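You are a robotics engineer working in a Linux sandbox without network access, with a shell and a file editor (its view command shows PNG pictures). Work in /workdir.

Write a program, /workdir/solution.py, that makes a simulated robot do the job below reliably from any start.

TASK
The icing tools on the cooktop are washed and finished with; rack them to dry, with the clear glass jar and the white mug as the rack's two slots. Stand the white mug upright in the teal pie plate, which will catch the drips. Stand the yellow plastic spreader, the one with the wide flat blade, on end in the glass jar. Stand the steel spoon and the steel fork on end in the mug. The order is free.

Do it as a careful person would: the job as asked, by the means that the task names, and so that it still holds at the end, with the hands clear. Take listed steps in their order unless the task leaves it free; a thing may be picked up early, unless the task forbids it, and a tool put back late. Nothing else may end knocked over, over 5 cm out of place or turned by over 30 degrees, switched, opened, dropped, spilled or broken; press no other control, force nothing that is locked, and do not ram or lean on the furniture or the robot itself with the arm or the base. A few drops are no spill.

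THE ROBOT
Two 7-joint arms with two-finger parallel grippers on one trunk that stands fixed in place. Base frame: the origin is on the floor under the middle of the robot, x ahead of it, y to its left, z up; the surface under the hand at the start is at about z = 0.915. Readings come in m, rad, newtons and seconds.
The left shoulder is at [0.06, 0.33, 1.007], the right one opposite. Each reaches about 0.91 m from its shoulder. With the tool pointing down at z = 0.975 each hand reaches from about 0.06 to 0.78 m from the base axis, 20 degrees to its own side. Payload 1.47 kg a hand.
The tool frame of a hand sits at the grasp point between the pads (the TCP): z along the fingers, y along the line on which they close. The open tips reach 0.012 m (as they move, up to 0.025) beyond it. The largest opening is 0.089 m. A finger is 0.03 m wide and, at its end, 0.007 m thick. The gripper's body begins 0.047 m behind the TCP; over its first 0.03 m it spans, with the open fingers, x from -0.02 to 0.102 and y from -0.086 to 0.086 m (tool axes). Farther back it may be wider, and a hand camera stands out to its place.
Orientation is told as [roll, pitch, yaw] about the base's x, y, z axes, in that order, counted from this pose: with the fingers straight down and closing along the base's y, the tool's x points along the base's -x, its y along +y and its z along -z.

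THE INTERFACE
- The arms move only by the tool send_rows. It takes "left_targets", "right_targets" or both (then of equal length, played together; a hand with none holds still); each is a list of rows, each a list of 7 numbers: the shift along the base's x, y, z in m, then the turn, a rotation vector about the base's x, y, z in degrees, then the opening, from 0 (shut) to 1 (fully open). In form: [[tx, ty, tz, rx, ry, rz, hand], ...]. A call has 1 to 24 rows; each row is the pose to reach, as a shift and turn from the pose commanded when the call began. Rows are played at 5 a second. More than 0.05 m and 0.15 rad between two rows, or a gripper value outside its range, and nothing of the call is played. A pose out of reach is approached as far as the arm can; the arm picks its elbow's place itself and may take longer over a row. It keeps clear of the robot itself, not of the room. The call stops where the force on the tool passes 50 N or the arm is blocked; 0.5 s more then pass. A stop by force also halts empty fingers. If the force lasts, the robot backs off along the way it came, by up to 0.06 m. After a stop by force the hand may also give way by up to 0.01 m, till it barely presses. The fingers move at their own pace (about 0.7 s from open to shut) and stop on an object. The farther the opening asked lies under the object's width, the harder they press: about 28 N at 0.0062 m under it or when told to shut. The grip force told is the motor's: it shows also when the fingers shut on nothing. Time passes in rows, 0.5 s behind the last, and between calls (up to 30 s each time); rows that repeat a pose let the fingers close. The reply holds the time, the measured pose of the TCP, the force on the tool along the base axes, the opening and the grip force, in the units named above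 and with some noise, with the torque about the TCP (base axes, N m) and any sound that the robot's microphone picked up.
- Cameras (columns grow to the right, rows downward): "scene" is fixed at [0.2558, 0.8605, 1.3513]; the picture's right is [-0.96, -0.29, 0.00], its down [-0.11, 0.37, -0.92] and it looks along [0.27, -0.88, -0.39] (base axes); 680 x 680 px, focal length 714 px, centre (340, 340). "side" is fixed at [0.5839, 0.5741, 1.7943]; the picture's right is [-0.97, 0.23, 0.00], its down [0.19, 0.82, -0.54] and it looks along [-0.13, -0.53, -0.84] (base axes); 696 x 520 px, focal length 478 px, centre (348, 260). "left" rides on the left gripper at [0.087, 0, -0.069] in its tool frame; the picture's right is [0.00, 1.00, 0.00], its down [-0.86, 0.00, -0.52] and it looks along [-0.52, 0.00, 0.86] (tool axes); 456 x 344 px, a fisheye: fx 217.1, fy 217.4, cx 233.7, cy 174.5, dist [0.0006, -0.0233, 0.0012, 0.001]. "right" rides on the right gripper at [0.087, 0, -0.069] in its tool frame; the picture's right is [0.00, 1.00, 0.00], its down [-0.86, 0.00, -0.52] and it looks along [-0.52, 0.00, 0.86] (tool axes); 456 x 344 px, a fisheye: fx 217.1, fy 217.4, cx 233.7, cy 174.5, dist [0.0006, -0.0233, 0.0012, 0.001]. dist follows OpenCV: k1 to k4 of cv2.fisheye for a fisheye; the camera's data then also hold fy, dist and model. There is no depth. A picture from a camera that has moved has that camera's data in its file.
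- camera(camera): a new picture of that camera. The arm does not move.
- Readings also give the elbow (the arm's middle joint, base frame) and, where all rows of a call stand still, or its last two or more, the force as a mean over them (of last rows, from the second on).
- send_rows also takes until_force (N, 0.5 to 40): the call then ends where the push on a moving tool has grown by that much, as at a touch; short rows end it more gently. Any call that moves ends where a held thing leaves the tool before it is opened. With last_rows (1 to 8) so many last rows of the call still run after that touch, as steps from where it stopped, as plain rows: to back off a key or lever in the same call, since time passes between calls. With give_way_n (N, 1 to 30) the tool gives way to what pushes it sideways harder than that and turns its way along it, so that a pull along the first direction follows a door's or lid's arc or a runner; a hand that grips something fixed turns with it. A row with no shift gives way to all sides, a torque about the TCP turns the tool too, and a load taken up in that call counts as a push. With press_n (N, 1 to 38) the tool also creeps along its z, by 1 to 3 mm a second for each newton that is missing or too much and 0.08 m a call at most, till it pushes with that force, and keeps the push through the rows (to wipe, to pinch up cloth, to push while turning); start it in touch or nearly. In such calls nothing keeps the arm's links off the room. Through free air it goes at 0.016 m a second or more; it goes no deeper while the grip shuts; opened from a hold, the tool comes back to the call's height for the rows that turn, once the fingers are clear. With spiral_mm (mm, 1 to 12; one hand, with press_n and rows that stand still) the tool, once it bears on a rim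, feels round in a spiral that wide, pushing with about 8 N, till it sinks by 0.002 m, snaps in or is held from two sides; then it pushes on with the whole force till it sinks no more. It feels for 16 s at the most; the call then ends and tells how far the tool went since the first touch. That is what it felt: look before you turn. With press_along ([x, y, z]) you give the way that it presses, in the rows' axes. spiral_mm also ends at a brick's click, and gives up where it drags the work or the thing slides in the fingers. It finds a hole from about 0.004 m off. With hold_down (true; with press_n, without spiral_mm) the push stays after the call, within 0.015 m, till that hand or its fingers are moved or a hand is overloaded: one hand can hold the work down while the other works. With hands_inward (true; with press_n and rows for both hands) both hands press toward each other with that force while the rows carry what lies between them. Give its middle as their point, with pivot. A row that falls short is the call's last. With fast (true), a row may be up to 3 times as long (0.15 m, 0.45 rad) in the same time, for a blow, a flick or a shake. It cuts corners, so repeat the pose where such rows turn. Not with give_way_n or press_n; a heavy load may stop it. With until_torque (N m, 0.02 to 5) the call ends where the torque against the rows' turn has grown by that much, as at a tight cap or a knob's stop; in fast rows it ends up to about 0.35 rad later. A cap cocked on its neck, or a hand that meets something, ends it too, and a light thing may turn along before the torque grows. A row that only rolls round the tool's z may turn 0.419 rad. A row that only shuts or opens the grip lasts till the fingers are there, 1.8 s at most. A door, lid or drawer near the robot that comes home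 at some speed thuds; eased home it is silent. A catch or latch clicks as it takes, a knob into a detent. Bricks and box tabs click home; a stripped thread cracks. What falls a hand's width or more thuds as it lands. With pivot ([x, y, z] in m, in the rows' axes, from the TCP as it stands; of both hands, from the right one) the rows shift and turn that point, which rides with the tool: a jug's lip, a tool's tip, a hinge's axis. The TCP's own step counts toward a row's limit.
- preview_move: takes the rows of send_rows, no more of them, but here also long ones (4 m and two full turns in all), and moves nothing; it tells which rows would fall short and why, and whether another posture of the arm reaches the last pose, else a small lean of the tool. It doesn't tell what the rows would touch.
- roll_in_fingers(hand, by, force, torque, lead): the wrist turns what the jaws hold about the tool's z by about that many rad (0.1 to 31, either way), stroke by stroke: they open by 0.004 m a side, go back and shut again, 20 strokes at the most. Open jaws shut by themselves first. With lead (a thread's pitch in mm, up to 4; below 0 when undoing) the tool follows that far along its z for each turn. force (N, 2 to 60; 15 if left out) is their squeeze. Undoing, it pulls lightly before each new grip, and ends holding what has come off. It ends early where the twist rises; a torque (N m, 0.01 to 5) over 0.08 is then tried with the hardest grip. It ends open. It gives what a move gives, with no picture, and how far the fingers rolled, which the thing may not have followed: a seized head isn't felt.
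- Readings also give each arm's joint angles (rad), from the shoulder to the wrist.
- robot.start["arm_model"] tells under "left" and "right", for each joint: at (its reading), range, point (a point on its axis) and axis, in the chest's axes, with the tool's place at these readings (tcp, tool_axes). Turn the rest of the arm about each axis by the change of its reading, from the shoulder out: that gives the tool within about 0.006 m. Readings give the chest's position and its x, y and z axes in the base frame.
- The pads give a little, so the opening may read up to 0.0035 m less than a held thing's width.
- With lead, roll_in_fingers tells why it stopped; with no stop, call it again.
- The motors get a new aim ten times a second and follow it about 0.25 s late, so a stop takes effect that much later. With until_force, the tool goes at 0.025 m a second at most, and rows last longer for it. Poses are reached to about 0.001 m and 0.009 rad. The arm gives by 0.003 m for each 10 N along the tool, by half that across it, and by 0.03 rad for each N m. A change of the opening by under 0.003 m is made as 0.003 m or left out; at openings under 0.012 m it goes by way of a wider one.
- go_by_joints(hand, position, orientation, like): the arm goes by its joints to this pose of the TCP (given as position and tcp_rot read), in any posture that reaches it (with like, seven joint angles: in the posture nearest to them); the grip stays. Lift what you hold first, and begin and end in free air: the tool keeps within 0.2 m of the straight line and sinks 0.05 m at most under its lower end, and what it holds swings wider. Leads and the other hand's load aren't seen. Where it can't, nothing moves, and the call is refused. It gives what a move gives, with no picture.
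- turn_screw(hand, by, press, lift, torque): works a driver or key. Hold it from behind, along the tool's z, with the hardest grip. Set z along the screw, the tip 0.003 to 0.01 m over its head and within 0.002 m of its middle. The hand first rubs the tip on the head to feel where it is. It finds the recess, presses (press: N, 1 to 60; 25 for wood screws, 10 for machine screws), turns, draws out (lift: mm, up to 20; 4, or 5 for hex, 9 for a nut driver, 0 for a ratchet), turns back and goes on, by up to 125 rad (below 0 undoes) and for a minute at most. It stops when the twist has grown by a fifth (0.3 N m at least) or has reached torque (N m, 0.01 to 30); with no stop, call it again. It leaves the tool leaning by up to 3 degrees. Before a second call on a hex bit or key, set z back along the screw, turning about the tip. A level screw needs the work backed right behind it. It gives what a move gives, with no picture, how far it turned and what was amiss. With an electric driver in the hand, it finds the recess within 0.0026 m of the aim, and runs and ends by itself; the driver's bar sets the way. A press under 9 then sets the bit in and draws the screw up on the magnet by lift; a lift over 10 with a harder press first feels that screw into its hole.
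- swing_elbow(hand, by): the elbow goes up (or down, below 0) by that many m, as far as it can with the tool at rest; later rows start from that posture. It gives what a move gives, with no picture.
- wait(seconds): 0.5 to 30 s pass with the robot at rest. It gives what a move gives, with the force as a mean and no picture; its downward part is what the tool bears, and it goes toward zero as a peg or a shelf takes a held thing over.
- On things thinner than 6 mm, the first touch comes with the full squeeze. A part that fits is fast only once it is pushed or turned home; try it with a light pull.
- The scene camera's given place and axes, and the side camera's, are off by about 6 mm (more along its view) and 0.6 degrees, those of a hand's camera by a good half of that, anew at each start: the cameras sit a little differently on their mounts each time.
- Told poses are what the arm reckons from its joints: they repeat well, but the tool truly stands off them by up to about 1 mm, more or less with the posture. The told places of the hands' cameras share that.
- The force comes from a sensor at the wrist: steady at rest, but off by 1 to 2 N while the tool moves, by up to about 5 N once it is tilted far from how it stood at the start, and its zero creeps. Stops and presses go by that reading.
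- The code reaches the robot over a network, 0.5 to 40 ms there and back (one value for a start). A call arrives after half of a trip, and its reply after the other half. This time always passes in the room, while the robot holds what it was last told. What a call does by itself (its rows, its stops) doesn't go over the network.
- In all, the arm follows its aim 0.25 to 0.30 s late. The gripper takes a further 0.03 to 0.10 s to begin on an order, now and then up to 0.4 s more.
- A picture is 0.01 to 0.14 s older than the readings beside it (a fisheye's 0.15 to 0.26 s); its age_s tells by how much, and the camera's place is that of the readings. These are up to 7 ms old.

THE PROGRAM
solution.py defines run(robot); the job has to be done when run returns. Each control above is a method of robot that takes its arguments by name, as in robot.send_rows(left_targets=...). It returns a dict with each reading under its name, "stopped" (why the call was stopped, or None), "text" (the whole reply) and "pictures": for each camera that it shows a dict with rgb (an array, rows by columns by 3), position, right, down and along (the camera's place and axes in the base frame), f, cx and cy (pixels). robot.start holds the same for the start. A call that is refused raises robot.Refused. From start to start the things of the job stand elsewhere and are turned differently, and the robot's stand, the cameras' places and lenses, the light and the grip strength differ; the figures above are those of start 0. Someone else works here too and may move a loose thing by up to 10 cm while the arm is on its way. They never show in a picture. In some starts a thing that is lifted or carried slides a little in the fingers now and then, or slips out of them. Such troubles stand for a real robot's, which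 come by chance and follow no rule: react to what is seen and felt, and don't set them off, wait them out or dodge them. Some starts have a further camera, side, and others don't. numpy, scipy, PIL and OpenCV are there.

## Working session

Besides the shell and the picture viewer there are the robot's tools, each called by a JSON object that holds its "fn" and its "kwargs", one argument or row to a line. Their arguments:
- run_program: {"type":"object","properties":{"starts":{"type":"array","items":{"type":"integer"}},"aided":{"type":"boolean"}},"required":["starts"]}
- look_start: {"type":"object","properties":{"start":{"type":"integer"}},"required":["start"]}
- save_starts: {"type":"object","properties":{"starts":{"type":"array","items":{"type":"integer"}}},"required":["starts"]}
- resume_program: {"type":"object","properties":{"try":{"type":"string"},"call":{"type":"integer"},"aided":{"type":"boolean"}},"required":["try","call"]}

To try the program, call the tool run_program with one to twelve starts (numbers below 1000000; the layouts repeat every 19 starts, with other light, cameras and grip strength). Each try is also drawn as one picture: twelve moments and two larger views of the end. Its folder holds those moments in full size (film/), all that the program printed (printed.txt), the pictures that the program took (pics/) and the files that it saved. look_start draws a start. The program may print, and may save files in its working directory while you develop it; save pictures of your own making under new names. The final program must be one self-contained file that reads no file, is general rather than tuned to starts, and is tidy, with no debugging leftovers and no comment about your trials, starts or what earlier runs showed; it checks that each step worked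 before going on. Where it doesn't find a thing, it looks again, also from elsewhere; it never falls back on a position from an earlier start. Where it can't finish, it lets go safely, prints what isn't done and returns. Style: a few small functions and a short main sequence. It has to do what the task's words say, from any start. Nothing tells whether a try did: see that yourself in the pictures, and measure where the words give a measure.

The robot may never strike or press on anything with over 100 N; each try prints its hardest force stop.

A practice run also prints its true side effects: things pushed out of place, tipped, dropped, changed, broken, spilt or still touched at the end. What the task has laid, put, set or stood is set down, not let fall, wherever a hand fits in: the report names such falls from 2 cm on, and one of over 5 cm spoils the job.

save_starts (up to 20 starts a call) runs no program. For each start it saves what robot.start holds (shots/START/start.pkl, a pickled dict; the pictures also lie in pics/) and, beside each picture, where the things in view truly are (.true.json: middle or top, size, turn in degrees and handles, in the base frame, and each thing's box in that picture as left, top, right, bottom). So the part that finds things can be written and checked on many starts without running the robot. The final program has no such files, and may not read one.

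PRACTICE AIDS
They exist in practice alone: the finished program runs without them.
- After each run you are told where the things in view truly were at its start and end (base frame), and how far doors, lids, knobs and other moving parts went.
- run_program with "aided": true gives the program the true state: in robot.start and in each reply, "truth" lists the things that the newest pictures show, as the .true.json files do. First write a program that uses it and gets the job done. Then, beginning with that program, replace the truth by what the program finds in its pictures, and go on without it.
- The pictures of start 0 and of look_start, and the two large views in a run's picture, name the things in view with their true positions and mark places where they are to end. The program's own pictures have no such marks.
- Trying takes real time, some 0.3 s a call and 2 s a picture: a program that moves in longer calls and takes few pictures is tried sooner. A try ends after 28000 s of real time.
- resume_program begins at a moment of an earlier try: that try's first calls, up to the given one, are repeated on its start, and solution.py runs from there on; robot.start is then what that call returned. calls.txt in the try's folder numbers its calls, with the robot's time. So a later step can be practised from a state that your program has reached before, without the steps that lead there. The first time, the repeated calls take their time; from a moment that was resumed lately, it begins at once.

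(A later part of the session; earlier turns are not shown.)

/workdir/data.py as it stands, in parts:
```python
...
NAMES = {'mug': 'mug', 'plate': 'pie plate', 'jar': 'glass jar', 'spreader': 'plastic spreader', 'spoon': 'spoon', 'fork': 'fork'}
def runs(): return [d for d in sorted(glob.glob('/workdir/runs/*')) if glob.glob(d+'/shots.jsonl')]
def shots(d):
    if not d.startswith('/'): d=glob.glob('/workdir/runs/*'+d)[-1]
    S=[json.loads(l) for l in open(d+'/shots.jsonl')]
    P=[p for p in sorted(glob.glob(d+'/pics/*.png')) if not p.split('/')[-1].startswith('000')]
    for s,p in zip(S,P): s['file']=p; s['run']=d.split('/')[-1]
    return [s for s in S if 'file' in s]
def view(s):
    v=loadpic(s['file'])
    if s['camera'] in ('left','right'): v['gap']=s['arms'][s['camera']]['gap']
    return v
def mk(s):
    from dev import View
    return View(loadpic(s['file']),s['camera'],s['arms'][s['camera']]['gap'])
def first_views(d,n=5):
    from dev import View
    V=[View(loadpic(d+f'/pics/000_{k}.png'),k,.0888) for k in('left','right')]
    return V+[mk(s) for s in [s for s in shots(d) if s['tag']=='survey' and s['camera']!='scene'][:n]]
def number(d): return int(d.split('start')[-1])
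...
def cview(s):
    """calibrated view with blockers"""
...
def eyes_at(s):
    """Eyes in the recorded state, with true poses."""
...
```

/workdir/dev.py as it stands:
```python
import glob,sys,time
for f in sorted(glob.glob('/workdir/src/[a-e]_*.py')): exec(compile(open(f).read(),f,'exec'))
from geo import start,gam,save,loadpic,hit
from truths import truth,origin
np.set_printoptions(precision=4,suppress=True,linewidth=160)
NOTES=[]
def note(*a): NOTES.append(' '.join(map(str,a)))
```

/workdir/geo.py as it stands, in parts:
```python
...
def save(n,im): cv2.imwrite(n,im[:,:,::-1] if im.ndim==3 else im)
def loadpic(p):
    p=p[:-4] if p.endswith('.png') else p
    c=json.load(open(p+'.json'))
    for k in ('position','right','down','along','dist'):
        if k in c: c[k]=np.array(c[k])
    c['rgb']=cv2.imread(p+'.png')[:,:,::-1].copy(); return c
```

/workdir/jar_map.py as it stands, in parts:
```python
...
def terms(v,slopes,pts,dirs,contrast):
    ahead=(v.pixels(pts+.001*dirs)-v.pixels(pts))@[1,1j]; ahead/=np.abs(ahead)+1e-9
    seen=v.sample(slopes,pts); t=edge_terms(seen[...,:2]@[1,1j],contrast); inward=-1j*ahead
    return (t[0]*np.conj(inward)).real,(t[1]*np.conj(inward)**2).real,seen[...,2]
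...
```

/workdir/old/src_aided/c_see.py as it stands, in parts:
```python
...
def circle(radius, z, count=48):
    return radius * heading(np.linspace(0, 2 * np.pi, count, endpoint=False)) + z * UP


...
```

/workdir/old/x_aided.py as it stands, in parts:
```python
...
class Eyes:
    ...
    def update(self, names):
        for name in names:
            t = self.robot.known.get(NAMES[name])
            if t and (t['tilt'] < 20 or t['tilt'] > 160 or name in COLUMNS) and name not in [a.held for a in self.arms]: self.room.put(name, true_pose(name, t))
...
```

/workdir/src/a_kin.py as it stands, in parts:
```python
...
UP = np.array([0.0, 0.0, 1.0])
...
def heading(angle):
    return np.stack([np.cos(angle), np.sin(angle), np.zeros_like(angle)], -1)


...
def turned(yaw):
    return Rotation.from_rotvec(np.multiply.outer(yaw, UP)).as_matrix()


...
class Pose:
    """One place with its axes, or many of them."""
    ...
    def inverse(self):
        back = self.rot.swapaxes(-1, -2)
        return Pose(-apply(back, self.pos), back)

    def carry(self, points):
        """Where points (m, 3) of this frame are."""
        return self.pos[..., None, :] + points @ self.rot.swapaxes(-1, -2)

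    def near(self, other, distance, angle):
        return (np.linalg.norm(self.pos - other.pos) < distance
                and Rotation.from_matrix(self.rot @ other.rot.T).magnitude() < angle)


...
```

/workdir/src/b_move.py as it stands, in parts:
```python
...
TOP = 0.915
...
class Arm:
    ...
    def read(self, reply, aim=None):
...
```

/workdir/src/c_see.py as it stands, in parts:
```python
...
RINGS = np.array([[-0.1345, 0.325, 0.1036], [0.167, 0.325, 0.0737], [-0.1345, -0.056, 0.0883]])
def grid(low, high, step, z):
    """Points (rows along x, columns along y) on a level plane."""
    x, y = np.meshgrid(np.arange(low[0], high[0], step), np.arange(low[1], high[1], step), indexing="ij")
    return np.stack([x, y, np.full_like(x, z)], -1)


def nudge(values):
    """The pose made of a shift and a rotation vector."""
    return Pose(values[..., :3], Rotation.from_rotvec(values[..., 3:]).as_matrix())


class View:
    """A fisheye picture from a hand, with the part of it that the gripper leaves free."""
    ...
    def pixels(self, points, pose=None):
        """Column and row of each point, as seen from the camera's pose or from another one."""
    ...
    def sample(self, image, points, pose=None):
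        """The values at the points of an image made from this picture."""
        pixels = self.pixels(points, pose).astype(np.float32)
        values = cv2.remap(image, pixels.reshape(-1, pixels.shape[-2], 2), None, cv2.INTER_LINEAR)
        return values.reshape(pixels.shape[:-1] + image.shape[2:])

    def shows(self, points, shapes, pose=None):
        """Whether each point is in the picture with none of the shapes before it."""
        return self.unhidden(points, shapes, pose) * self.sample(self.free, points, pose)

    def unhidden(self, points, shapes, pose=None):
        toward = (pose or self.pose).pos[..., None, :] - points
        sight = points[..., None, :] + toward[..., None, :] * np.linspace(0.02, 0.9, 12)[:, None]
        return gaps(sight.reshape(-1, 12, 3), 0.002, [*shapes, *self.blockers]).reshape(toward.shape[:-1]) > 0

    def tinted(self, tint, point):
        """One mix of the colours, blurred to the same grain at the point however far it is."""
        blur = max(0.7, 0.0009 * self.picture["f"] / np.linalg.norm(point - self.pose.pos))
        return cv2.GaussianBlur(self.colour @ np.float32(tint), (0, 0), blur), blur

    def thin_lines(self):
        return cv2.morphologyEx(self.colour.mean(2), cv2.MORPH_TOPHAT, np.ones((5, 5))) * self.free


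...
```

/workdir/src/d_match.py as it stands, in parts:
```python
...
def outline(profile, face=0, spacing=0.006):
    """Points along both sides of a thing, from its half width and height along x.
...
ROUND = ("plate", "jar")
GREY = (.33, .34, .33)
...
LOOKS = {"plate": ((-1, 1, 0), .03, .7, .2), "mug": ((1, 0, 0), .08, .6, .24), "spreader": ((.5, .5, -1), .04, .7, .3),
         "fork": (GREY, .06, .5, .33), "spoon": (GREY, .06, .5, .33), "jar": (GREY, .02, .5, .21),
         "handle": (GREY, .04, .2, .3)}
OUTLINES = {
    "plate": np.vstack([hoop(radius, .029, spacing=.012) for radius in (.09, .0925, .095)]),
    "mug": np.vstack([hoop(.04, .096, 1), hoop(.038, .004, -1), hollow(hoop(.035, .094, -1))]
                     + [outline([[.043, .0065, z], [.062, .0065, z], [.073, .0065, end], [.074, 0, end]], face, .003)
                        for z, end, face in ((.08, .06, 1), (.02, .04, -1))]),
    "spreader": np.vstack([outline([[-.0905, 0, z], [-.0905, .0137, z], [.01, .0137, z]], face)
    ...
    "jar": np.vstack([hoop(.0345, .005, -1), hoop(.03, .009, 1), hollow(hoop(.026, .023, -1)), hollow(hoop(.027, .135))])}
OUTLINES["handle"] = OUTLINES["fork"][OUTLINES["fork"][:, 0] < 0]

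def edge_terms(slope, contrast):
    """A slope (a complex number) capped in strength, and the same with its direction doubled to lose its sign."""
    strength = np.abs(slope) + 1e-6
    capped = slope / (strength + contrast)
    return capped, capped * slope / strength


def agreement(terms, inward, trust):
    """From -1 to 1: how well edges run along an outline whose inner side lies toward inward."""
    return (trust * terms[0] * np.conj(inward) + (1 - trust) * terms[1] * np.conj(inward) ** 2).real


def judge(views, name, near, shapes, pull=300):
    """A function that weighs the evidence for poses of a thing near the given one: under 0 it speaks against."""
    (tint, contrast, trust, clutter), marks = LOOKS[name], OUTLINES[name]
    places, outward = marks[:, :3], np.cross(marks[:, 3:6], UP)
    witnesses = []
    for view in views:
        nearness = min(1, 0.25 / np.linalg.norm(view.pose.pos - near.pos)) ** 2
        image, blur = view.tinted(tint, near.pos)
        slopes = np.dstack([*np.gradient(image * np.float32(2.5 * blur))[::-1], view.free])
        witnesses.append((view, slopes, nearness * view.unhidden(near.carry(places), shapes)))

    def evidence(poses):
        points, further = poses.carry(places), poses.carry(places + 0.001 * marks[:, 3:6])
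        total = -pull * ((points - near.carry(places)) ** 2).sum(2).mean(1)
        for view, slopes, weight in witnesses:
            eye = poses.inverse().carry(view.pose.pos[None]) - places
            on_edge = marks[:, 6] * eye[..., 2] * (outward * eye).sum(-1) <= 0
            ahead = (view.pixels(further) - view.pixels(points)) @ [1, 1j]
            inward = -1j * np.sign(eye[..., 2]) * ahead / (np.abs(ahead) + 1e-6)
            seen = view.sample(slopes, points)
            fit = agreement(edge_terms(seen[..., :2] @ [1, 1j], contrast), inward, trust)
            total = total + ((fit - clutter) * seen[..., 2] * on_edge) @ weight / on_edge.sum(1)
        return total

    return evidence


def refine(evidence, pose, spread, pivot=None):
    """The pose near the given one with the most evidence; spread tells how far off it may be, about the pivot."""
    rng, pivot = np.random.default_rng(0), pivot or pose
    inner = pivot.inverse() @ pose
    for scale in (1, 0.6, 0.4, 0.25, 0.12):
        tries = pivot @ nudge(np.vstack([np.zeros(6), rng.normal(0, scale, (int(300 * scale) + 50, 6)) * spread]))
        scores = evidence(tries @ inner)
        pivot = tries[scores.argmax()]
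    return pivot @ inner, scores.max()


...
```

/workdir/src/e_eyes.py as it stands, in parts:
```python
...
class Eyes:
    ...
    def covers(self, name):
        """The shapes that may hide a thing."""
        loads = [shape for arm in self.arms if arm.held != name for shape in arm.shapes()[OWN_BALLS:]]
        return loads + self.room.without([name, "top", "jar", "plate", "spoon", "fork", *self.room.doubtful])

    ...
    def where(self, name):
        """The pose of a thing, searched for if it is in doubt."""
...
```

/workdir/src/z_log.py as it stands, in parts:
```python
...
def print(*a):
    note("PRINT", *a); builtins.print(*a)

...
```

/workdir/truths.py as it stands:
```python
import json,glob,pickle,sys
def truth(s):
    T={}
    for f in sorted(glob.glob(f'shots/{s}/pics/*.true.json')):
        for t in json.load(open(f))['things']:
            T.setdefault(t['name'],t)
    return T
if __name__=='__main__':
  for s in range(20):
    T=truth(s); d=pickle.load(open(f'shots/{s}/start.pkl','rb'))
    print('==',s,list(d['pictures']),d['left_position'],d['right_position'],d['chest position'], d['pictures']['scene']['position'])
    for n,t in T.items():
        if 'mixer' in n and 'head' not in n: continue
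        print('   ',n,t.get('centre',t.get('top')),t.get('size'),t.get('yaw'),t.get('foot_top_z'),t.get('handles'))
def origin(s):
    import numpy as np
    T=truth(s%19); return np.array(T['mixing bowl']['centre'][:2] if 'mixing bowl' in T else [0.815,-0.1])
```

View /workdir/viz/o.jpg

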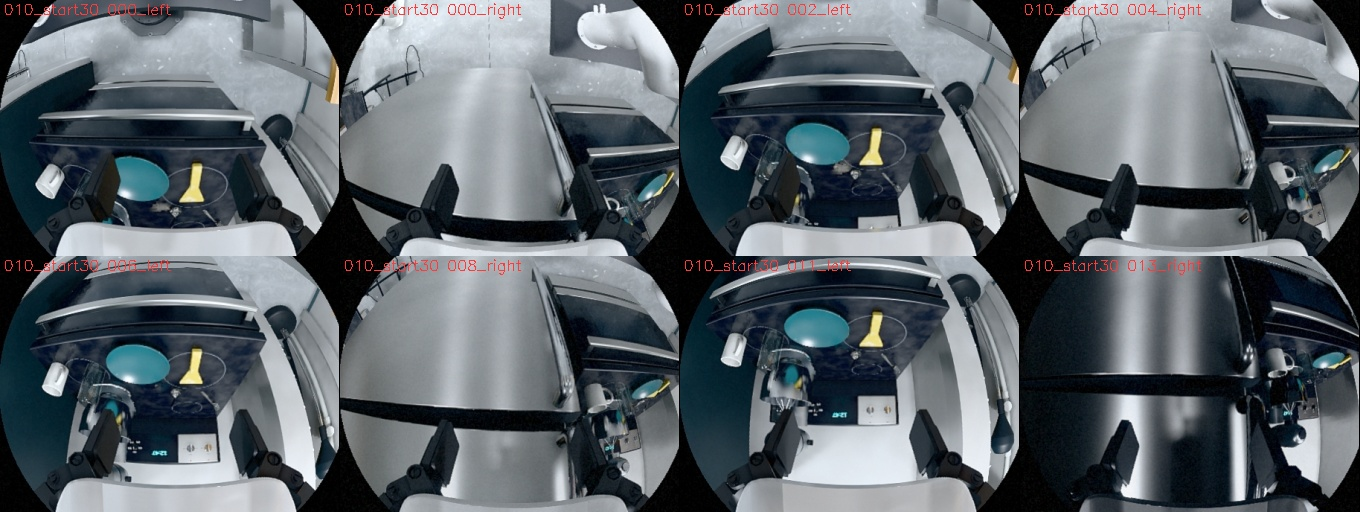

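```bash
cd /workdir && cat > t_cook.py <<'E'
from dev import *
from data import *
from truths import origin
from geo import start,save,gam
import sys
def cook(views,show=False):
    step = 0.002
    points = grid((0.1, -0.7), (1.3, 0.7), step, TOP)
    lines = sum(view.sample(view.thin_lines().clip(0, 0.08), points) for view in views)
    lines = cv2.GaussianBlur(lines, (0, 0), 1) - cv2.GaussianBlur(lines, (0, 0), 5)
    stencil = np.zeros((451, 451), np.float32)
    for x, y, radius in RINGS / step:
        cv2.circle(stencil, (round(y) + 225, round(x) + 225), round(radius), 1.0)
    score = cv2.filter2D(lines, -1, stencil / stencil.sum(), borderType=cv2.BORDER_CONSTANT)
    best = np.unravel_index(score.argmax(), score.shape)
    far=np.linalg.norm(points - points[best], axis=2) > 0.03
    rival = score[far].max(); 
    if show: save('viz/o.jpg',np.hstack([np.dstack([(lines/lines.max()*400+60).clip(0,255)]*3),np.dstack([(score/score.max()*255).clip(0,255)]*3)]).astype(np.uint8))
    return points[best][:2].round(3), round(score[best]/rival,2), points[far][score[far].argmax()].round(2)
if __name__=='__main__':
    d='/workdir/runs/010_start30'; V=first_views(d,9); print(origin(30))
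    for k in range(0,len(V),2): print(k,cook([V[k]]),cook(V[:k+2]),cook(V[:k+2:2],True), V[k].pose.pos.round(2))
E
python3 t_cook.py; ls shots | tr '\n' ' '
```

```text
[ 0.815 -0.1  ]
0 (array([ 0.802, -0.102]), np.float32(1.65), array([0.82, 0.27, 0.92])) (array([ 0.802, -0.1  ]), np.float32(1.14), array([ 0.52, -0.12,  0.92])) (array([ 0.802, -0.102]), np.float32(1.65), array([0.82, 0.27, 0.92])) [0.27 0.16 1.22]
2 (array([ 0.796, -0.104]), np.float32(1.99), array([0.82, 0.28, 0.92])) (array([ 0.8  , -0.104]), np.float32(1.34), array([0.82, 0.27, 0.92])) (array([ 0.802, -0.104]), np.float32(1.85), array([0.82, 0.27, 0.92])) [0.26 0.16 1.21]
4 (array([ 0.796, -0.106]), np.float32(1.6), array([ 0.65, -0.42,  0.92])) (array([ 0.798, -0.104]), np.float32(1.42), array([ 0.83, -0.08,  0.92])) (array([ 0.8  , -0.104]), np.float32(2.08), array([ 0.65, -0.42,  0.92])) [0.25 0.16 1.21]
6 (array([ 0.808, -0.1  ]), np.float32(3.08), array([ 0.96, -0.06,  0.92])) (array([ 0.804, -0.104]), np.float32(1.48), array([ 0.83, -0.08,  0.92])) (array([ 0.804, -0.104]), np.float32(2.3), array([ 0.65, -0.42,  0.92])) [0.25 0.16 1.2 ]
0 1 10 11 12 13 14 15 16 17 18 19 2 3 4 5 6 7 8 9 
```

View /workdir/viz/o.jpg

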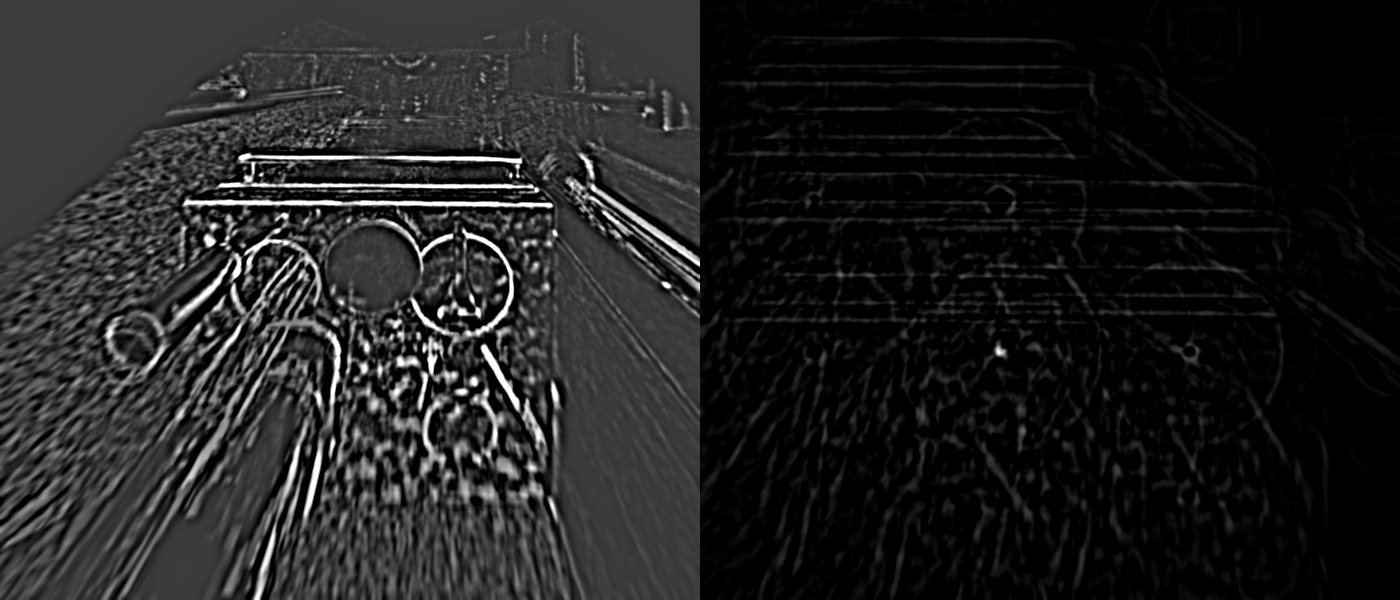

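```bash
cd /workdir && cat > t_cook2.py <<'E'
from dev import *
from data import *
from truths import origin
from geo import start,save,gam,loadpic
from t_cook import cook
import glob
def cook2(views,sig=1.5,mix=0,cap=None):
    step = 0.002
    points = grid((0.1, -0.7), (1.3, 0.7), step, TOP)
    lines = sum(view.sample(view.thin_lines().clip(0, 0.08), points) for view in views)
    xx,xy,yy=[ndimage.gaussian_filter(lines,sig,order=o) for o in((2,0),(1,1),(0,2))]
    ridges=(yy-xx)+2j*xy
    if cap: ridges=ridges/(np.abs(ridges)+cap)
    stencil=np.zeros((451,451),complex); a=np.linspace(0,2*np.pi,720)
    for x, y, radius in RINGS / step:
        stencil[np.round(225+x+radius*np.cos(a)).astype(int),np.round(225+y+radius*np.sin(a)).astype(int)]=np.exp(-2j*a)
    from scipy import signal
    score=signal.correlate(ridges,stencil,'same').real
    score=ndimage.gaussian_filter(score,mix) if mix else score
    best = np.unravel_index(score.argmax(), score.shape)
    far=np.linalg.norm(points - points[best], axis=2) > 0.03
    return points[best][:2], score[best]/score[far].max()
sets=[(s,[View(loadpic(f'shots/{s}/pics/000_{k}.png'),k,.0888) for k in('left','right')]) for s in range(20)] if glob.glob('shots/0/pics/000_left.png') else []
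sets+=[(number(d),first_views(d,0)) for d in sorted(glob.glob('/workdir/runs/0*')) if glob.glob(d+'/shots.jsonl') and number(d)>19]
V=first_views('/workdir/runs/010_start30',9); sets+=[(30,V[:4]),(30,V[:6]),(30,V[:8]),(30,V[1::2])]
for s,V in sets:
    o=origin(s); out=[]
    for f in (lambda V:cook(V)[:2],cook2,lambda V:cook2(V,cap=.003),lambda V:cook2(V,2,cap=.002),lambda V:cook2(V,2,1,cap=.005)):
        p,r=f(V); out.append('%4.0f %.1f'%(np.linalg.norm(p-o)*1000,r))
    print(s,len(V),' | '.join(out))
E
python3 t_cook2.py
```

```text
0 2    4 5.3 |    3 5.1 |    3 4.0 |    3 4.2 |    3 4.8
1 2    4 3.7 |    4 4.3 |    4 2.8 |    4 2.8 |    4 3.1
2 2    7 2.7 |    4 2.4 |    7 1.9 |    7 1.9 |    5 2.1
3 2    3 4.9 |    2 4.4 |    4 2.9 |    4 3.0 |    3 3.8
4 2    2 3.4 |    2 3.1 |    2 3.4 |    2 3.4 |    4 3.5
5 2    5 4.2 |    4 3.3 |    5 2.3 |    5 2.7 |    5 3.1
6 2    5 4.5 |    4 4.4 |    5 4.4 |    4 4.5 |    4 5.1
7 2    4 3.5 |    1 3.1 |    3 2.4 |    3 2.5 |    3 3.0
8 2    7 3.8 |    7 2.6 |    7 2.2 |    7 2.5 |    7 2.8
9 2    2 4.2 |    4 5.7 |    4 5.0 |    4 5.0 |    4 5.1
10 2    5 4.4 |    4 4.2 |    4 3.9 |    4 3.8 |    4 4.1
11 2    5 2.4 |    5 2.9 |    5 2.7 |    6 2.7 |    5 2.8
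12 2    4 5.5 |    2 6.1 |    2 4.8 |    2 4.7 |    2 5.4
13 2    4 5.8 |    2 5.1 |    5 4.2 |    5 4.2 |    5 4.7
14 2    7 4.4 |    5 4.3 |    5 3.6 |    5 3.9 |    5 4.3
15 2    7 5.6 |    5 4.9 |    6 4.0 |    6 4.4 |    5 5.1
16 2    1 5.9 |    1 5.4 |    1 4.3 |    2 4.3 |    2 5.3
17 2    4 5.7 |    4 5.2 |    4 3.5 |    2 3.6 |    4 4.2
18 2    2 5.9 |    2 5.5 |    2 4.9 |    2 4.8 |    2 5.1
19 2    5 3.7 |    4 3.0 |    5 2.8 |    5 2.8 |    4 3.1
20 2    2 2.3 |    2 2.4 |    2 2.1 |    2 1.9 |    2 2.0
21 2    4 3.5 |    1 3.5 |    1 2.9 |    2 2.9 |    1 3.1
28 2    4 3.4 |    4 3.2 |    4 3.0 |    4 3.1 |    4 3.3
30 2   13 1.1 |  298 1.1 |  243 1.0 |  243 1.0 |  244 1.0
38 2    5 4.7 |    4 4.5 |    5 3.6 |    5 3.4 |    5 4.0
40 2    1 3.3 |    4 4.5 |    4 4.2 |    4 4.2 |    4 4.5
41 2    2 5.5 |    2 6.0 |    2 5.4 |    2 4.9 |    2 5.7
42 2    5 5.0 |    4 4.4 |    4 3.6 |    4 3.5 |    4 4.3
43 2   10 4.9 |    9 3.9 |    9 4.0 |    9 3.6 |    9 4.1
44 2    1 4.3 |    1 4.0 |    2 3.3 |    2 3.5 |    2 4.2
47 2    5 5.1 |    3 4.9 |    3 3.6 |    3 3.6 |    3 4.4
49 2   11 3.8 |    9 3.2 |    9 2.7 |   11 3.2 |   12 3.3
30 2   13 1.1 |  298 1.1 |  243 1.0 |  243 1.0 |  244 1.0
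38 2    5 4.7 |    4 4.5 |    5 3.6 |    5 3.4 |    5 4.0
30 4   16 1.3 |   20 1.1 |  244 1.0 |  413 1.0 |  413 1.0
30 6   17 1.4 |   20 1.1 |   76 1.2 |   76 1.1 |   76 1.1
30 8   12 1.5 |   13 1.1 |   77 1.1 |   16 1.1 |   16 1.1
30 4   18 1.8 |   16 1.3 |   16 1.5 |   16 1.6 |   18 1.6
```

```bash
cd /workdir && python3 - <<'E'
def sub(f,a,b):
    s=open(f).read(); assert s.count(a)==1,(f,a,s.count(a)); open(f,'w').write(s.replace(a,b))
s=open('src/d_match.py').read()
i=s.index('def judge('); j=s.index('def refine(')
s=s[:i]+'''def edges_toward(name, eye):
    """A thing's outline together with the upright edges that it shows to an eye in its frame."""
    facing, spacing = turned(np.arctan2(-eye[1], -eye[0])), 0.004 * np.linalg.norm(eye) / np.hypot(*eye[:2])
    marks = [OUTLINES[name]]
    for radius, start, end in FLANKS.get(name, []):
        ratio = min(radius / np.hypot(*eye[:2]), 1)
        x, y = -radius * ratio, radius * np.sqrt(1 - ratio ** 2)
        marks.append(outline([[x, y, start], [x, y, end]], 0, spacing))
        marks[-1][:, :3] = marks[-1][:, :3] @ facing.T
    return np.vstack(marks)


def judge(views, name, near, shapes, pull=300):
    """A function that weighs the evidence for poses of a thing near the given one: under 0 it speaks against."""
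    tint, contrast, trust, clutter = LOOKS[name]
    witnesses = []
    for view in views:
        eye = near.inverse().carry(view.pose.pos[None])[0]
        marks = edges_toward(name, eye)
        image, blur = view.tinted(tint, near.pos)
        slopes = np.dstack([*np.gradient(image * np.float32(2.5 * blur))[::-1], view.free])
        weight = min(1, 0.25 / np.linalg.norm(eye)) ** 2 * view.unhidden(near.carry(marks[:, :3]), shapes)
        witnesses.append((view, marks, slopes, weight))

    def evidence(poses):
        total = -pull * ((poses.carry(OUTLINES[name][:, :3]) - near.carry(OUTLINES[name][:, :3])) ** 2).sum(2).mean(1)
        for view, marks, slopes, weight in witnesses:
            points, further = poses.carry(marks[:, :3]), poses.carry(marks[:, :3] + 0.001 * marks[:, 3:6])
            eye = poses.inverse().carry(view.pose.pos[None]) - marks[:, :3]
            on_edge = marks[:, 6] * eye[..., 2] * (np.cross(marks[:, 3:6], UP) * eye).sum(-1) <= 0
            ahead = (view.pixels(further) - view.pixels(points)) @ [1, 1j]
            inward = -1j * np.where(marks[:, 5] ** 2 > 0.9, 1, np.sign(eye[..., 2])) * ahead / (np.abs(ahead) + 1e-6)
            seen = view.sample(slopes, points)
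            fit = agreement(edge_terms(seen[..., :2] @ [1, 1j], contrast), inward, trust)
            total = total + ((fit - clutter) * seen[..., 2] * on_edge) @ weight / on_edge.sum(1)
        return total

    return evidence


'''+s[j:]
s=s.replace('''OUTLINES["handle"] =''','''# The sides of the round vessels: radius and two heights, in rising order where they are brighter inside.
FLANKS = {"mug": [(.04, .01, .09)], "jar": [(.035, 0, .06), (.03, .06, .015), (.034, .09, .125)]}
OUTLINES["handle"] =''')
open('src/d_match.py','w').write(s)
E
cat > t_sep.py <<'E'
"""true against displaced evidence for confirm views"""
from dev import *
from data import *
import dev,pickle,sys,os
def groups(name,tags):
    out=[]
    for d in runs():
        if '010_start30' in d: continue
        S=[s for s in shots(d) if s['camera'] in('left','right')]; seen=set()
        for s in S:
            t=s['truth'].get(NAMES[name])
            if not t or t['tilt']>5 or NAMES[name] not in s['seen'] or name in [a['held'] for a in s['arms'].values()]: continue
            a=s['arms'][s['camera']]; key=(s['camera'],tuple(np.round(a['pos'],2)),tuple(np.round(t['centre'],2)))
            if key in seen: continue
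            seen.add(key); v=cview(s); e=eyes_at(s); T=e.room.poses[name]; e.room.doubtful=set(); sh=e.covers(name)
            if v.shows(T.carry(OUTLINES[name][:,:3]),sh).mean()<.3 or np.linalg.norm(v.pose.pos-T.pos)>.55: continue
            out.append(dict(s=s,pose=(v.pose.pos,v.pose.rot),blockers=np.array(v.blockers),T=(T.pos,T.rot),shapes=np.array(sh),origin=e.room.origin))
    return out
def load(name):
    f=f'views_{name}.pkl'
    if not os.path.exists(f): pickle.dump(groups(name,None),open(f,'wb'))
    return pickle.load(open(f,'rb'))
def getv(e):
    v=mk(e['s']); v.pose=Pose(*e['pose']); v.blockers=list(e['blockers']); return v
def best(v,name,T,sh,rng,pull=300):
    ev=judge([v],name,T,sh,pull); sp=[.002,.002,0,0,0,0 if name in ROUND else .03]
    return ev(T@nudge(np.vstack([np.zeros(6),rng.normal(0,1,(80,6))*sp]))).max()
def table(name,D,label='',step=1):
    rng=np.random.default_rng(0); R=[]
    for e in D[::step]:
        v=e.get('v') or getv(e); e['v']=v; T=Pose(*e['T']); to=v.pose.pos-T.pos; d=np.linalg.norm(to); el=np.degrees(np.arctan2(to[2]-.09,np.hypot(*to[:2])))
        f=[]
        for k in range(2):
            for _ in range(10):
                F=T+rng.uniform(.04,.1)*heading(rng.uniform(0,7))
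                if v.shows(F.carry(OUTLINES[name][:,:3]),e['shapes']).mean()>.3: break
            f.append(best(v,name,F,e['shapes'],rng))
        n=min(1,.25/d)**2; R.append([d,el,best(v,name,T,e['shapes'],rng)/n,f[0]/n,f[1]/n])
    R=np.array(R); out=[]
    for tag,m in (('low',R[:,1]<12),('near',(R[:,1]>=12)&(R[:,0]<.28)),('obl',(R[:,0]>=.28)&(R[:,1]<42)&(R[:,1]>=12)),('mid',(R[:,0]>=.28)&(R[:,1]>=42)&(R[:,1]<65)),('steep',(R[:,0]>=.28)&(R[:,1]>=65))):
        if m.sum()>2: t,f=R[m,2],R[m,3:].ravel(); out.append('%s%d t %.2f/%.2f f %.2f/%.2f d%.1f'%(tag,m.sum(),np.percentile(t,5),t.mean(),f.mean(),np.percentile(f,95),(t.mean()-f.mean())/np.sqrt((t.var()+f.var())/2)))
    print(label,'|'.join(out),flush=True); return R
if __name__=='__main__':
    for name in ('jar','mug'):
        D=load(name); F=dict(FLANKS)
        table(name,D,name+' flanks'); FLANKS.clear(); table(name,D,name+' none  '); FLANKS.update(F)
E
time python3 t_sep.py
```

```text
jar flanks low37 t -0.14/-0.03 f -0.09/-0.01 d1.2|near55 t 0.03/0.14 f -0.10/-0.02 d4.1|obl219 t -0.06/0.08 f -0.12/-0.01 d2.6|mid209 t 0.03/0.20 f -0.13/-0.03 d4.1|steep166 t -0.06/0.12 f -0.14/-0.05 d2.8
jar none   low37 t -0.26/-0.13 f -0.12/-0.01 d-0.1|near55 t -0.09/0.09 f -0.10/-0.03 d2.5|obl219 t -0.22/-0.06 f -0.13/-0.03 d0.9|mid209 t -0.02/0.17 f -0.12/-0.03 d3.6|steep166 t -0.06/0.11 f -0.13/-0.03 d2.8
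mug flanks low46 t -0.11/0.02 f -0.14/-0.04 d2.0|near186 t 0.03/0.21 f -0.15/-0.06 d4.0|obl129 t 0.01/0.17 f -0.18/-0.07 d3.5|mid276 t 0.11/0.26 f -0.19/-0.08 d5.1|steep107 t 0.16/0.36 f -0.18/-0.09 d6.6
mug none   low46 t -0.15/-0.04 f -0.15/-0.05 d1.5|near186 t 0.00/0.20 f -0.15/-0.06 d3.5|obl129 t -0.01/0.18 f -0.18/-0.07 d3.3|mid276 t 0.10/0.27 f -0.18/-0.08 d5.0|steep107 t 0.16/0.36 f -0.18/-0.07 d6.2
real	1m26.801s
user	1m26.799s
sys	0m3.236s
```

```bash
cd /workdir && cat > mug_map.py <<'E'
from t_sep import *
from jar_map import terms
D=load('mug')[::2]; rs=np.arange(.030,.046,.001); zs=np.arange(0,.1,.01)
for tint,con in (((1,0,0),.08),((1,0,0),.03)):
  for lab,sel in (('on plate',lambda e:e['T'][0][2]>.917),('on top',lambda e:e['T'][0][2]<=.917)):
    acc=[0,0,0]
    for e in D:
        if not sel(e): continue
        v=getv(e); T=e['T'][0]; to=v.pose.pos-T; az=np.arctan2(to[1],to[0])
        if np.hypot(*to[:2])<.12: continue
        im,blur=v.tinted(tint,T); sl=np.dstack([*np.gradient(im*np.float32(2.5*blur))[::-1],v.free]); R,Z=np.meshgrid(rs,zs)
        h=np.arccos(.04/np.hypot(*to[:2])); ang=np.array([h,-h]); dirs=np.array([UP,-UP])
        a,b,w=terms(v,sl,(T+R[...,None,None]*heading(az+ang)+Z[...,None,None]*UP).reshape(-1,2,3),dirs,con)
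        acc[0]+=(a*w).sum(1); acc[1]+=(b*w).sum(1); acc[2]+=w.sum(1)
    m=(acc[0]/acc[2]).reshape(len(zs),-1); u=(acc[1]/acc[2]).reshape(len(zs),-1)
    print(lab,con,' '.join('z%d:r%d %.2f/%.2f'%(z*1000,round(rs[r.argmax()]*1000),r.max(),x.max()) for z,r,x in zip(zs,m,u)))
E
python3 mug_map.py; cat > t_sw.py <<'E'
from t_sep import *
D=load('mug')
for L in (((1,0,0),.08,.6,.24),((1,0,0),.04,.6,.24),((1,0,0),.04,.3,.24),((1,0,0),.08,.3,.24),((1,0,0),.02,.4,.24)):
    LOOKS['mug']=L; table('mug',D,str(L[1:3]),3)
D=load('jar')
for L in ((GREY,.02,.5,.21),(GREY,.01,.5,.21),(GREY,.02,.7,.21),(GREY,.01,.7,.21),((.6,.4,0),.015,.6,.21),((1,.3,-.6),.015,.6,.21)):
    LOOKS['jar']=L; table('jar',D,str(L[:3]),3)
E
time python3 t_sw.py
```

```text
on plate 0.08 z0:r38 0.41/0.27 z10:r39 0.39/0.36 z20:r39 0.38/0.38 z30:r40 0.37/0.43 z40:r41 0.37/0.48 z50:r41 0.37/0.48 z60:r41 0.38/0.44 z70:r41 0.39/0.38 z80:r40 0.47/0.42 z90:r41 0.55/0.51
on top 0.08 z0:r38 0.55/0.47 z10:r39 0.59/0.51 z20:r39 0.62/0.57 z30:r39 0.63/0.59 z40:r39 0.59/0.56 z50:r39 0.63/0.60 z60:r40 0.63/0.54 z70:r40 0.66/0.64 z80:r40 0.69/0.66 z90:r41 0.69/0.68
on plate 0.03 z0:r38 0.52/0.34 z10:r38 0.48/0.45 z20:r39 0.47/0.49 z30:r41 0.45/0.56 z40:r41 0.47/0.61 z50:r42 0.47/0.60 z60:r41 0.48/0.55 z70:r41 0.49/0.49 z80:r40 0.59/0.52 z90:r41 0.67/0.62
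on top 0.03 z0:r38 0.66/0.55 z10:r39 0.69/0.60 z20:r39 0.73/0.67 z30:r39 0.75/0.70 z40:r39 0.69/0.67 z50:r39 0.75/0.71 z60:r40 0.73/0.63 z70:r40 0.76/0.74 z80:r40 0.80/0.77 z90:r40 0.81/0.78
(0.08, 0.6) low18 t -0.09/0.04 f -0.14/-0.06 d2.3|near66 t 0.03/0.21 f -0.16/-0.07 d4.3|obl38 t 0.03/0.20 f -0.19/-0.08 d4.0|mid88 t 0.12/0.26 f -0.19/-0.09 d5.6|steep38 t 0.16/0.37 f -0.18/-0.09 d6.6
(0.04, 0.6) low18 t -0.05/0.07 f -0.14/-0.04 d2.3|near66 t 0.08/0.27 f -0.15/-0.06 d4.4|obl38 t 0.06/0.27 f -0.19/-0.08 d4.2|mid88 t 0.18/0.34 f -0.18/-0.07 d5.8|steep38 t 0.20/0.45 f -0.17/-0.08 d6.7
(0.04, 0.3) low18 t -0.02/0.08 f -0.13/-0.04 d2.7|near66 t 0.11/0.27 f -0.14/-0.06 d4.7|obl38 t 0.09/0.27 f -0.18/-0.06 d4.4|mid88 t 0.19/0.33 f -0.18/-0.07 d6.1|steep38 t 0.20/0.44 f -0.17/-0.08 d6.6
(0.08, 0.3) low18 t -0.05/0.05 f -0.14/-0.06 d2.7|near66 t 0.07/0.21 f -0.15/-0.07 d4.5|obl38 t 0.04/0.19 f -0.19/-0.07 d4.2|mid88 t 0.14/0.26 f -0.19/-0.09 d5.8|steep38 t 0.16/0.36 f -0.18/-0.09 d6.5
(0.02, 0.4) low18 t -0.01/0.10 f -0.12/-0.02 d2.5|near66 t 0.12/0.32 f -0.14/-0.04 d4.6|obl38 t 0.11/0.32 f -0.18/-0.07 d4.5|mid88 t 0.23/0.39 f -0.17/-0.05 d6.0|steep38 t 0.23/0.50 f -0.17/-0.07 d6.7
((0.33, 0.34, 0.33), 0.02, 0.5) low11 t -0.11/-0.01 f -0.09/0.01 d1.2|near20 t 0.10/0.18 f -0.11/-0.02 d5.0|obl82 t -0.07/0.09 f -0.11/-0.02 d2.5|mid64 t 0.00/0.18 f -0.12/-0.02 d3.5|steep52 t -0.06/0.14 f -0.13/-0.05 d2.8
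((0.33, 0.34, 0.33), 0.01, 0.5) low11 t -0.10/0.01 f -0.07/0.02 d1.2|near20 t 0.12/0.21 f -0.09/-0.01 d5.0|obl82 t -0.05/0.11 f -0.10/-0.00 d2.5|mid64 t 0.04/0.22 f -0.11/-0.01 d3.6|steep52 t -0.04/0.18 f -0.12/-0.03 d2.9
((0.33, 0.34, 0.33), 0.02, 0.7) low11 t -0.14/-0.01 f -0.09/0.01 d1.1|near20 t 0.10/0.18 f -0.11/-0.02 d5.1|obl82 t -0.10/0.09 f -0.11/-0.02 d2.4|mid64 t -0.01/0.19 f -0.12/-0.02 d3.5|steep52 t -0.10/0.14 f -0.13/-0.05 d2.5
((0.33, 0.34, 0.33), 0.01, 0.7) low11 t -0.14/0.00 f -0.08/0.03 d1.0|near20 t 0.12/0.21 f -0.09/-0.01 d5.0|obl82 t -0.09/0.11 f -0.10/-0.00 d2.4|mid64 t 0.01/0.23 f -0.11/-0.01 d3.6|steep52 t -0.09/0.18 f -0.12/-0.03 d2.5
((0.6, 0.4, 0), 0.015, 0.6) low11 t -0.12/0.00 f -0.09/0.02 d1.3|near20 t 0.11/0.20 f -0.10/-0.01 d5.1|obl82 t -0.08/0.10 f -0.10/-0.01 d2.4|mid64 t -0.01/0.20 f -0.11/-0.01 d3.5|steep52 t -0.07/0.16 f -0.13/-0.04 d2.6
((1, 0.3, -0.6), 0.015, 0.6) low11 t -0.11/0.01 f -0.09/0.03 d1.4|near20 t 0.10/0.18 f -0.10/-0.01 d5.2|obl82 t -0.07/0.09 f -0.10/-0.01 d2.4|mid64 t -0.03/0.18 f -0.12/-0.01 d3.3|steep52 t -0.06/0.13 f -0.13/-0.04 d2.4
real	0m50.313s
user	0m46.145s
sys	0m4.238s
```

```bash
cd /workdir && grep -l "slipped" runs/*/log.txt | while read f; do echo $f; grep -B3 -A14 "slipped out" $f | grep -E "slipped|MOVED|gap 0.000|gap -0|heard" | cut -c1-170; done
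```

```text
runs/006_start42/log.txt
PRINT the spreader slipped out
PRINT the spreader slipped out
runs/006_start43/log.txt
PRINT the spoon slipped out
runs/010_start14/log.txt
PRINT With the fork: the fork slipped out.
      MOVED spoon [0.816, 0.224, 0.924] -> [0.818, 0.222, 0.929] yaw 63.0 57.0 tilt 91 [0.901, 0.958]
PRINT With the spoon: the spoon slipped out.
runs/010_start17/log.txt
PRINT With the fork: the fork slipped out.
```

```bash
cd /workdir && for f in runs/010_start14 runs/010_start17; do grep -B7 -A16 "slipped out" $f/log.txt | grep -vE "hover|pic| go " | cut -c1-150; done | head -70; grep -B12 -A3 "fork is not between" runs/010_start13/log.txt | grep -vE "hover|pic| go " | cut -c1-150
```

```text
follow fork 0.47 [-0.002  0.     0.   ]
  177 [282.1] line l [0.566 0.172 0.947] F [0.4, -0.1, -0.4] gap 0.0092   
  178 [283.1] line l [0.566 0.173 0.967] F [0.3, -0.2, -1.0] gap 0.0092   
      inhand fork off(tool) mm [-1  0  2] tilt 0 yaw -19.0 z [0.935, 0.957]
  179 [284.1] line l [0.555 0.177 1.018] F [0.4, -0.2, -0.5] gap 0.0  stopped in row 4 (left hand): the held thing left the tool; the commanded pose i
      inhand fork off(tool) mm [-17   0  72] tilt 0 yaw -20.0 z [0.915, 0.937]
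PRINT With the fork: the fork slipped out.
  180 [285.6] line l [0.555 0.177 1.019] F [0.1, -0.4, -0.5] gap 0.03   
  181 [286.4] line l [0.551 0.178 1.034] F [-0.2, -0.1, -0.8] gap 0.03   
  182 [287.1] line r [ 0.442 -0.298  1.22 ] F [-0.3, 0.1, 0.1] gap 0.03   
STEP fork
find fork 2 0.50 [0.578 0.168 0.915]
  190 [298.4] line l [0.539 0.181 1.033] F [-0.1, -0.3, -0.4] gap 0.04   
--
  303 [467.4] line l [0.802 0.198 0.945] F [-0.7, -0.1, -0.7] gap 0.0448   
follow spoon 0.31 [-0. -0.  0.]
  305 [469.1] line l [0.801 0.197 0.948] F [-1.5, 0.1, 4.0] gap 0.0028   
      MOVED spoon [0.816, 0.224, 0.924] -> [0.818, 0.222, 0.929] yaw 63.0 57.0 tilt 91 [0.901, 0.958]
  306 [470.1] line l [0.801 0.197 0.964] F [-0.2, -0.1, -1.0] gap 0.0   
      inhand spoon off(tool) mm [-16 -22   5] tilt 14 yaw 69.0 z [0.911, 0.939]
PRINT With the spoon: the spoon slipped out.
  307 [471.4] line l [0.801 0.197 0.964] F [-0.3, 0.0, -0.8] gap 0.03   
  308 [472.8] line l [0.773 0.166 1.017] F [-0.5, 0.0, -0.7] gap 0.03   
  309 [473.5] line r [ 0.44  -0.299  1.195] F [-0.5, -0.2, -0.1] gap 0.03   
STEP spoon
find spoon 2 0.41 [0.798 0.226 0.915]
  316 [485.0] line l [0.763 0.163 1.017] F [-0.7, 0.0, -0.8] gap 0.0448   
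follow fork 0.35 [-0.    -0.001  0.   ]
  85 [123.7] line l [0.66  0.309 0.942] F [-0.1, -0.2, -0.1] gap 0.0092   
  86 [124.7] line l [0.659 0.309 0.962] F [0.1, 0.0, -0.7] gap 0.0092   
      inhand fork off(tool) mm [2 0 0] tilt 0 yaw -174.0 z [0.935, 0.957]
  87 [126.0] line l [0.66  0.309 1.03 ] F [0.1, -0.2, -0.2] gap 0.0  stopped in row 4 (left hand): the held thing left the tool; the commanded pose is
      inhand fork off(tool) mm [18 -5 88] tilt 0 yaw -171.0 z [0.915, 0.937]
PRINT With the fork: the fork slipped out.
  88 [127.3] line l [0.66  0.309 1.03 ] F [0.0, -0.1, 0.0] gap 0.0299   
  89 [128.1] line l [0.66  0.309 1.031] F [0.1, -0.2, -0.1] gap 0.0299   
  90 [128.8] line r [ 0.342 -0.296  1.222] F [-0.1, 0.1, -0.2] gap 0.0299   
STEP fork
find fork 2 0.35 [0.654 0.313 0.915]
  98 [140.5] line l [0.676 0.316 1.031] F [0.2, -0.2, -0.5] gap 0.04   
find mug 2 0.33 [0.46  0.002 0.915]
  148 [232.1] line l [0.627 0.12  1.034] F [0.3, -0.4, -0.1] gap 0.0398   
follow fork 0.43 [-0.    -0.006 -0.   ]
  150 [232.9] line l [0.626 0.113 1.034] F [0.4, -0.4, 0.0] gap 0.0398   
  151 [237.1] line l [0.63  0.129 0.946] F [0.5, -0.1, -0.6] gap 0.0398   
      MOVED fork [0.633, 0.154, 0.926] -> [0.666, 0.2, 0.926] yaw 80.0 80.0 tilt 0 [0.915, 0.937]
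follow fork -0.16 [0.001 0.001 0.   ]
PRINT With the fork: the fork is not between the fingers.
  153 [238.7] line l [0.626 0.114 1.033] F [0.3, -0.1, -0.2] gap 0.0394   
  154 [239.5] line r [ 0.361 -0.302  1.193] F [-0.1, 0.0, 0.1] gap 0.03   
STEP fork
```

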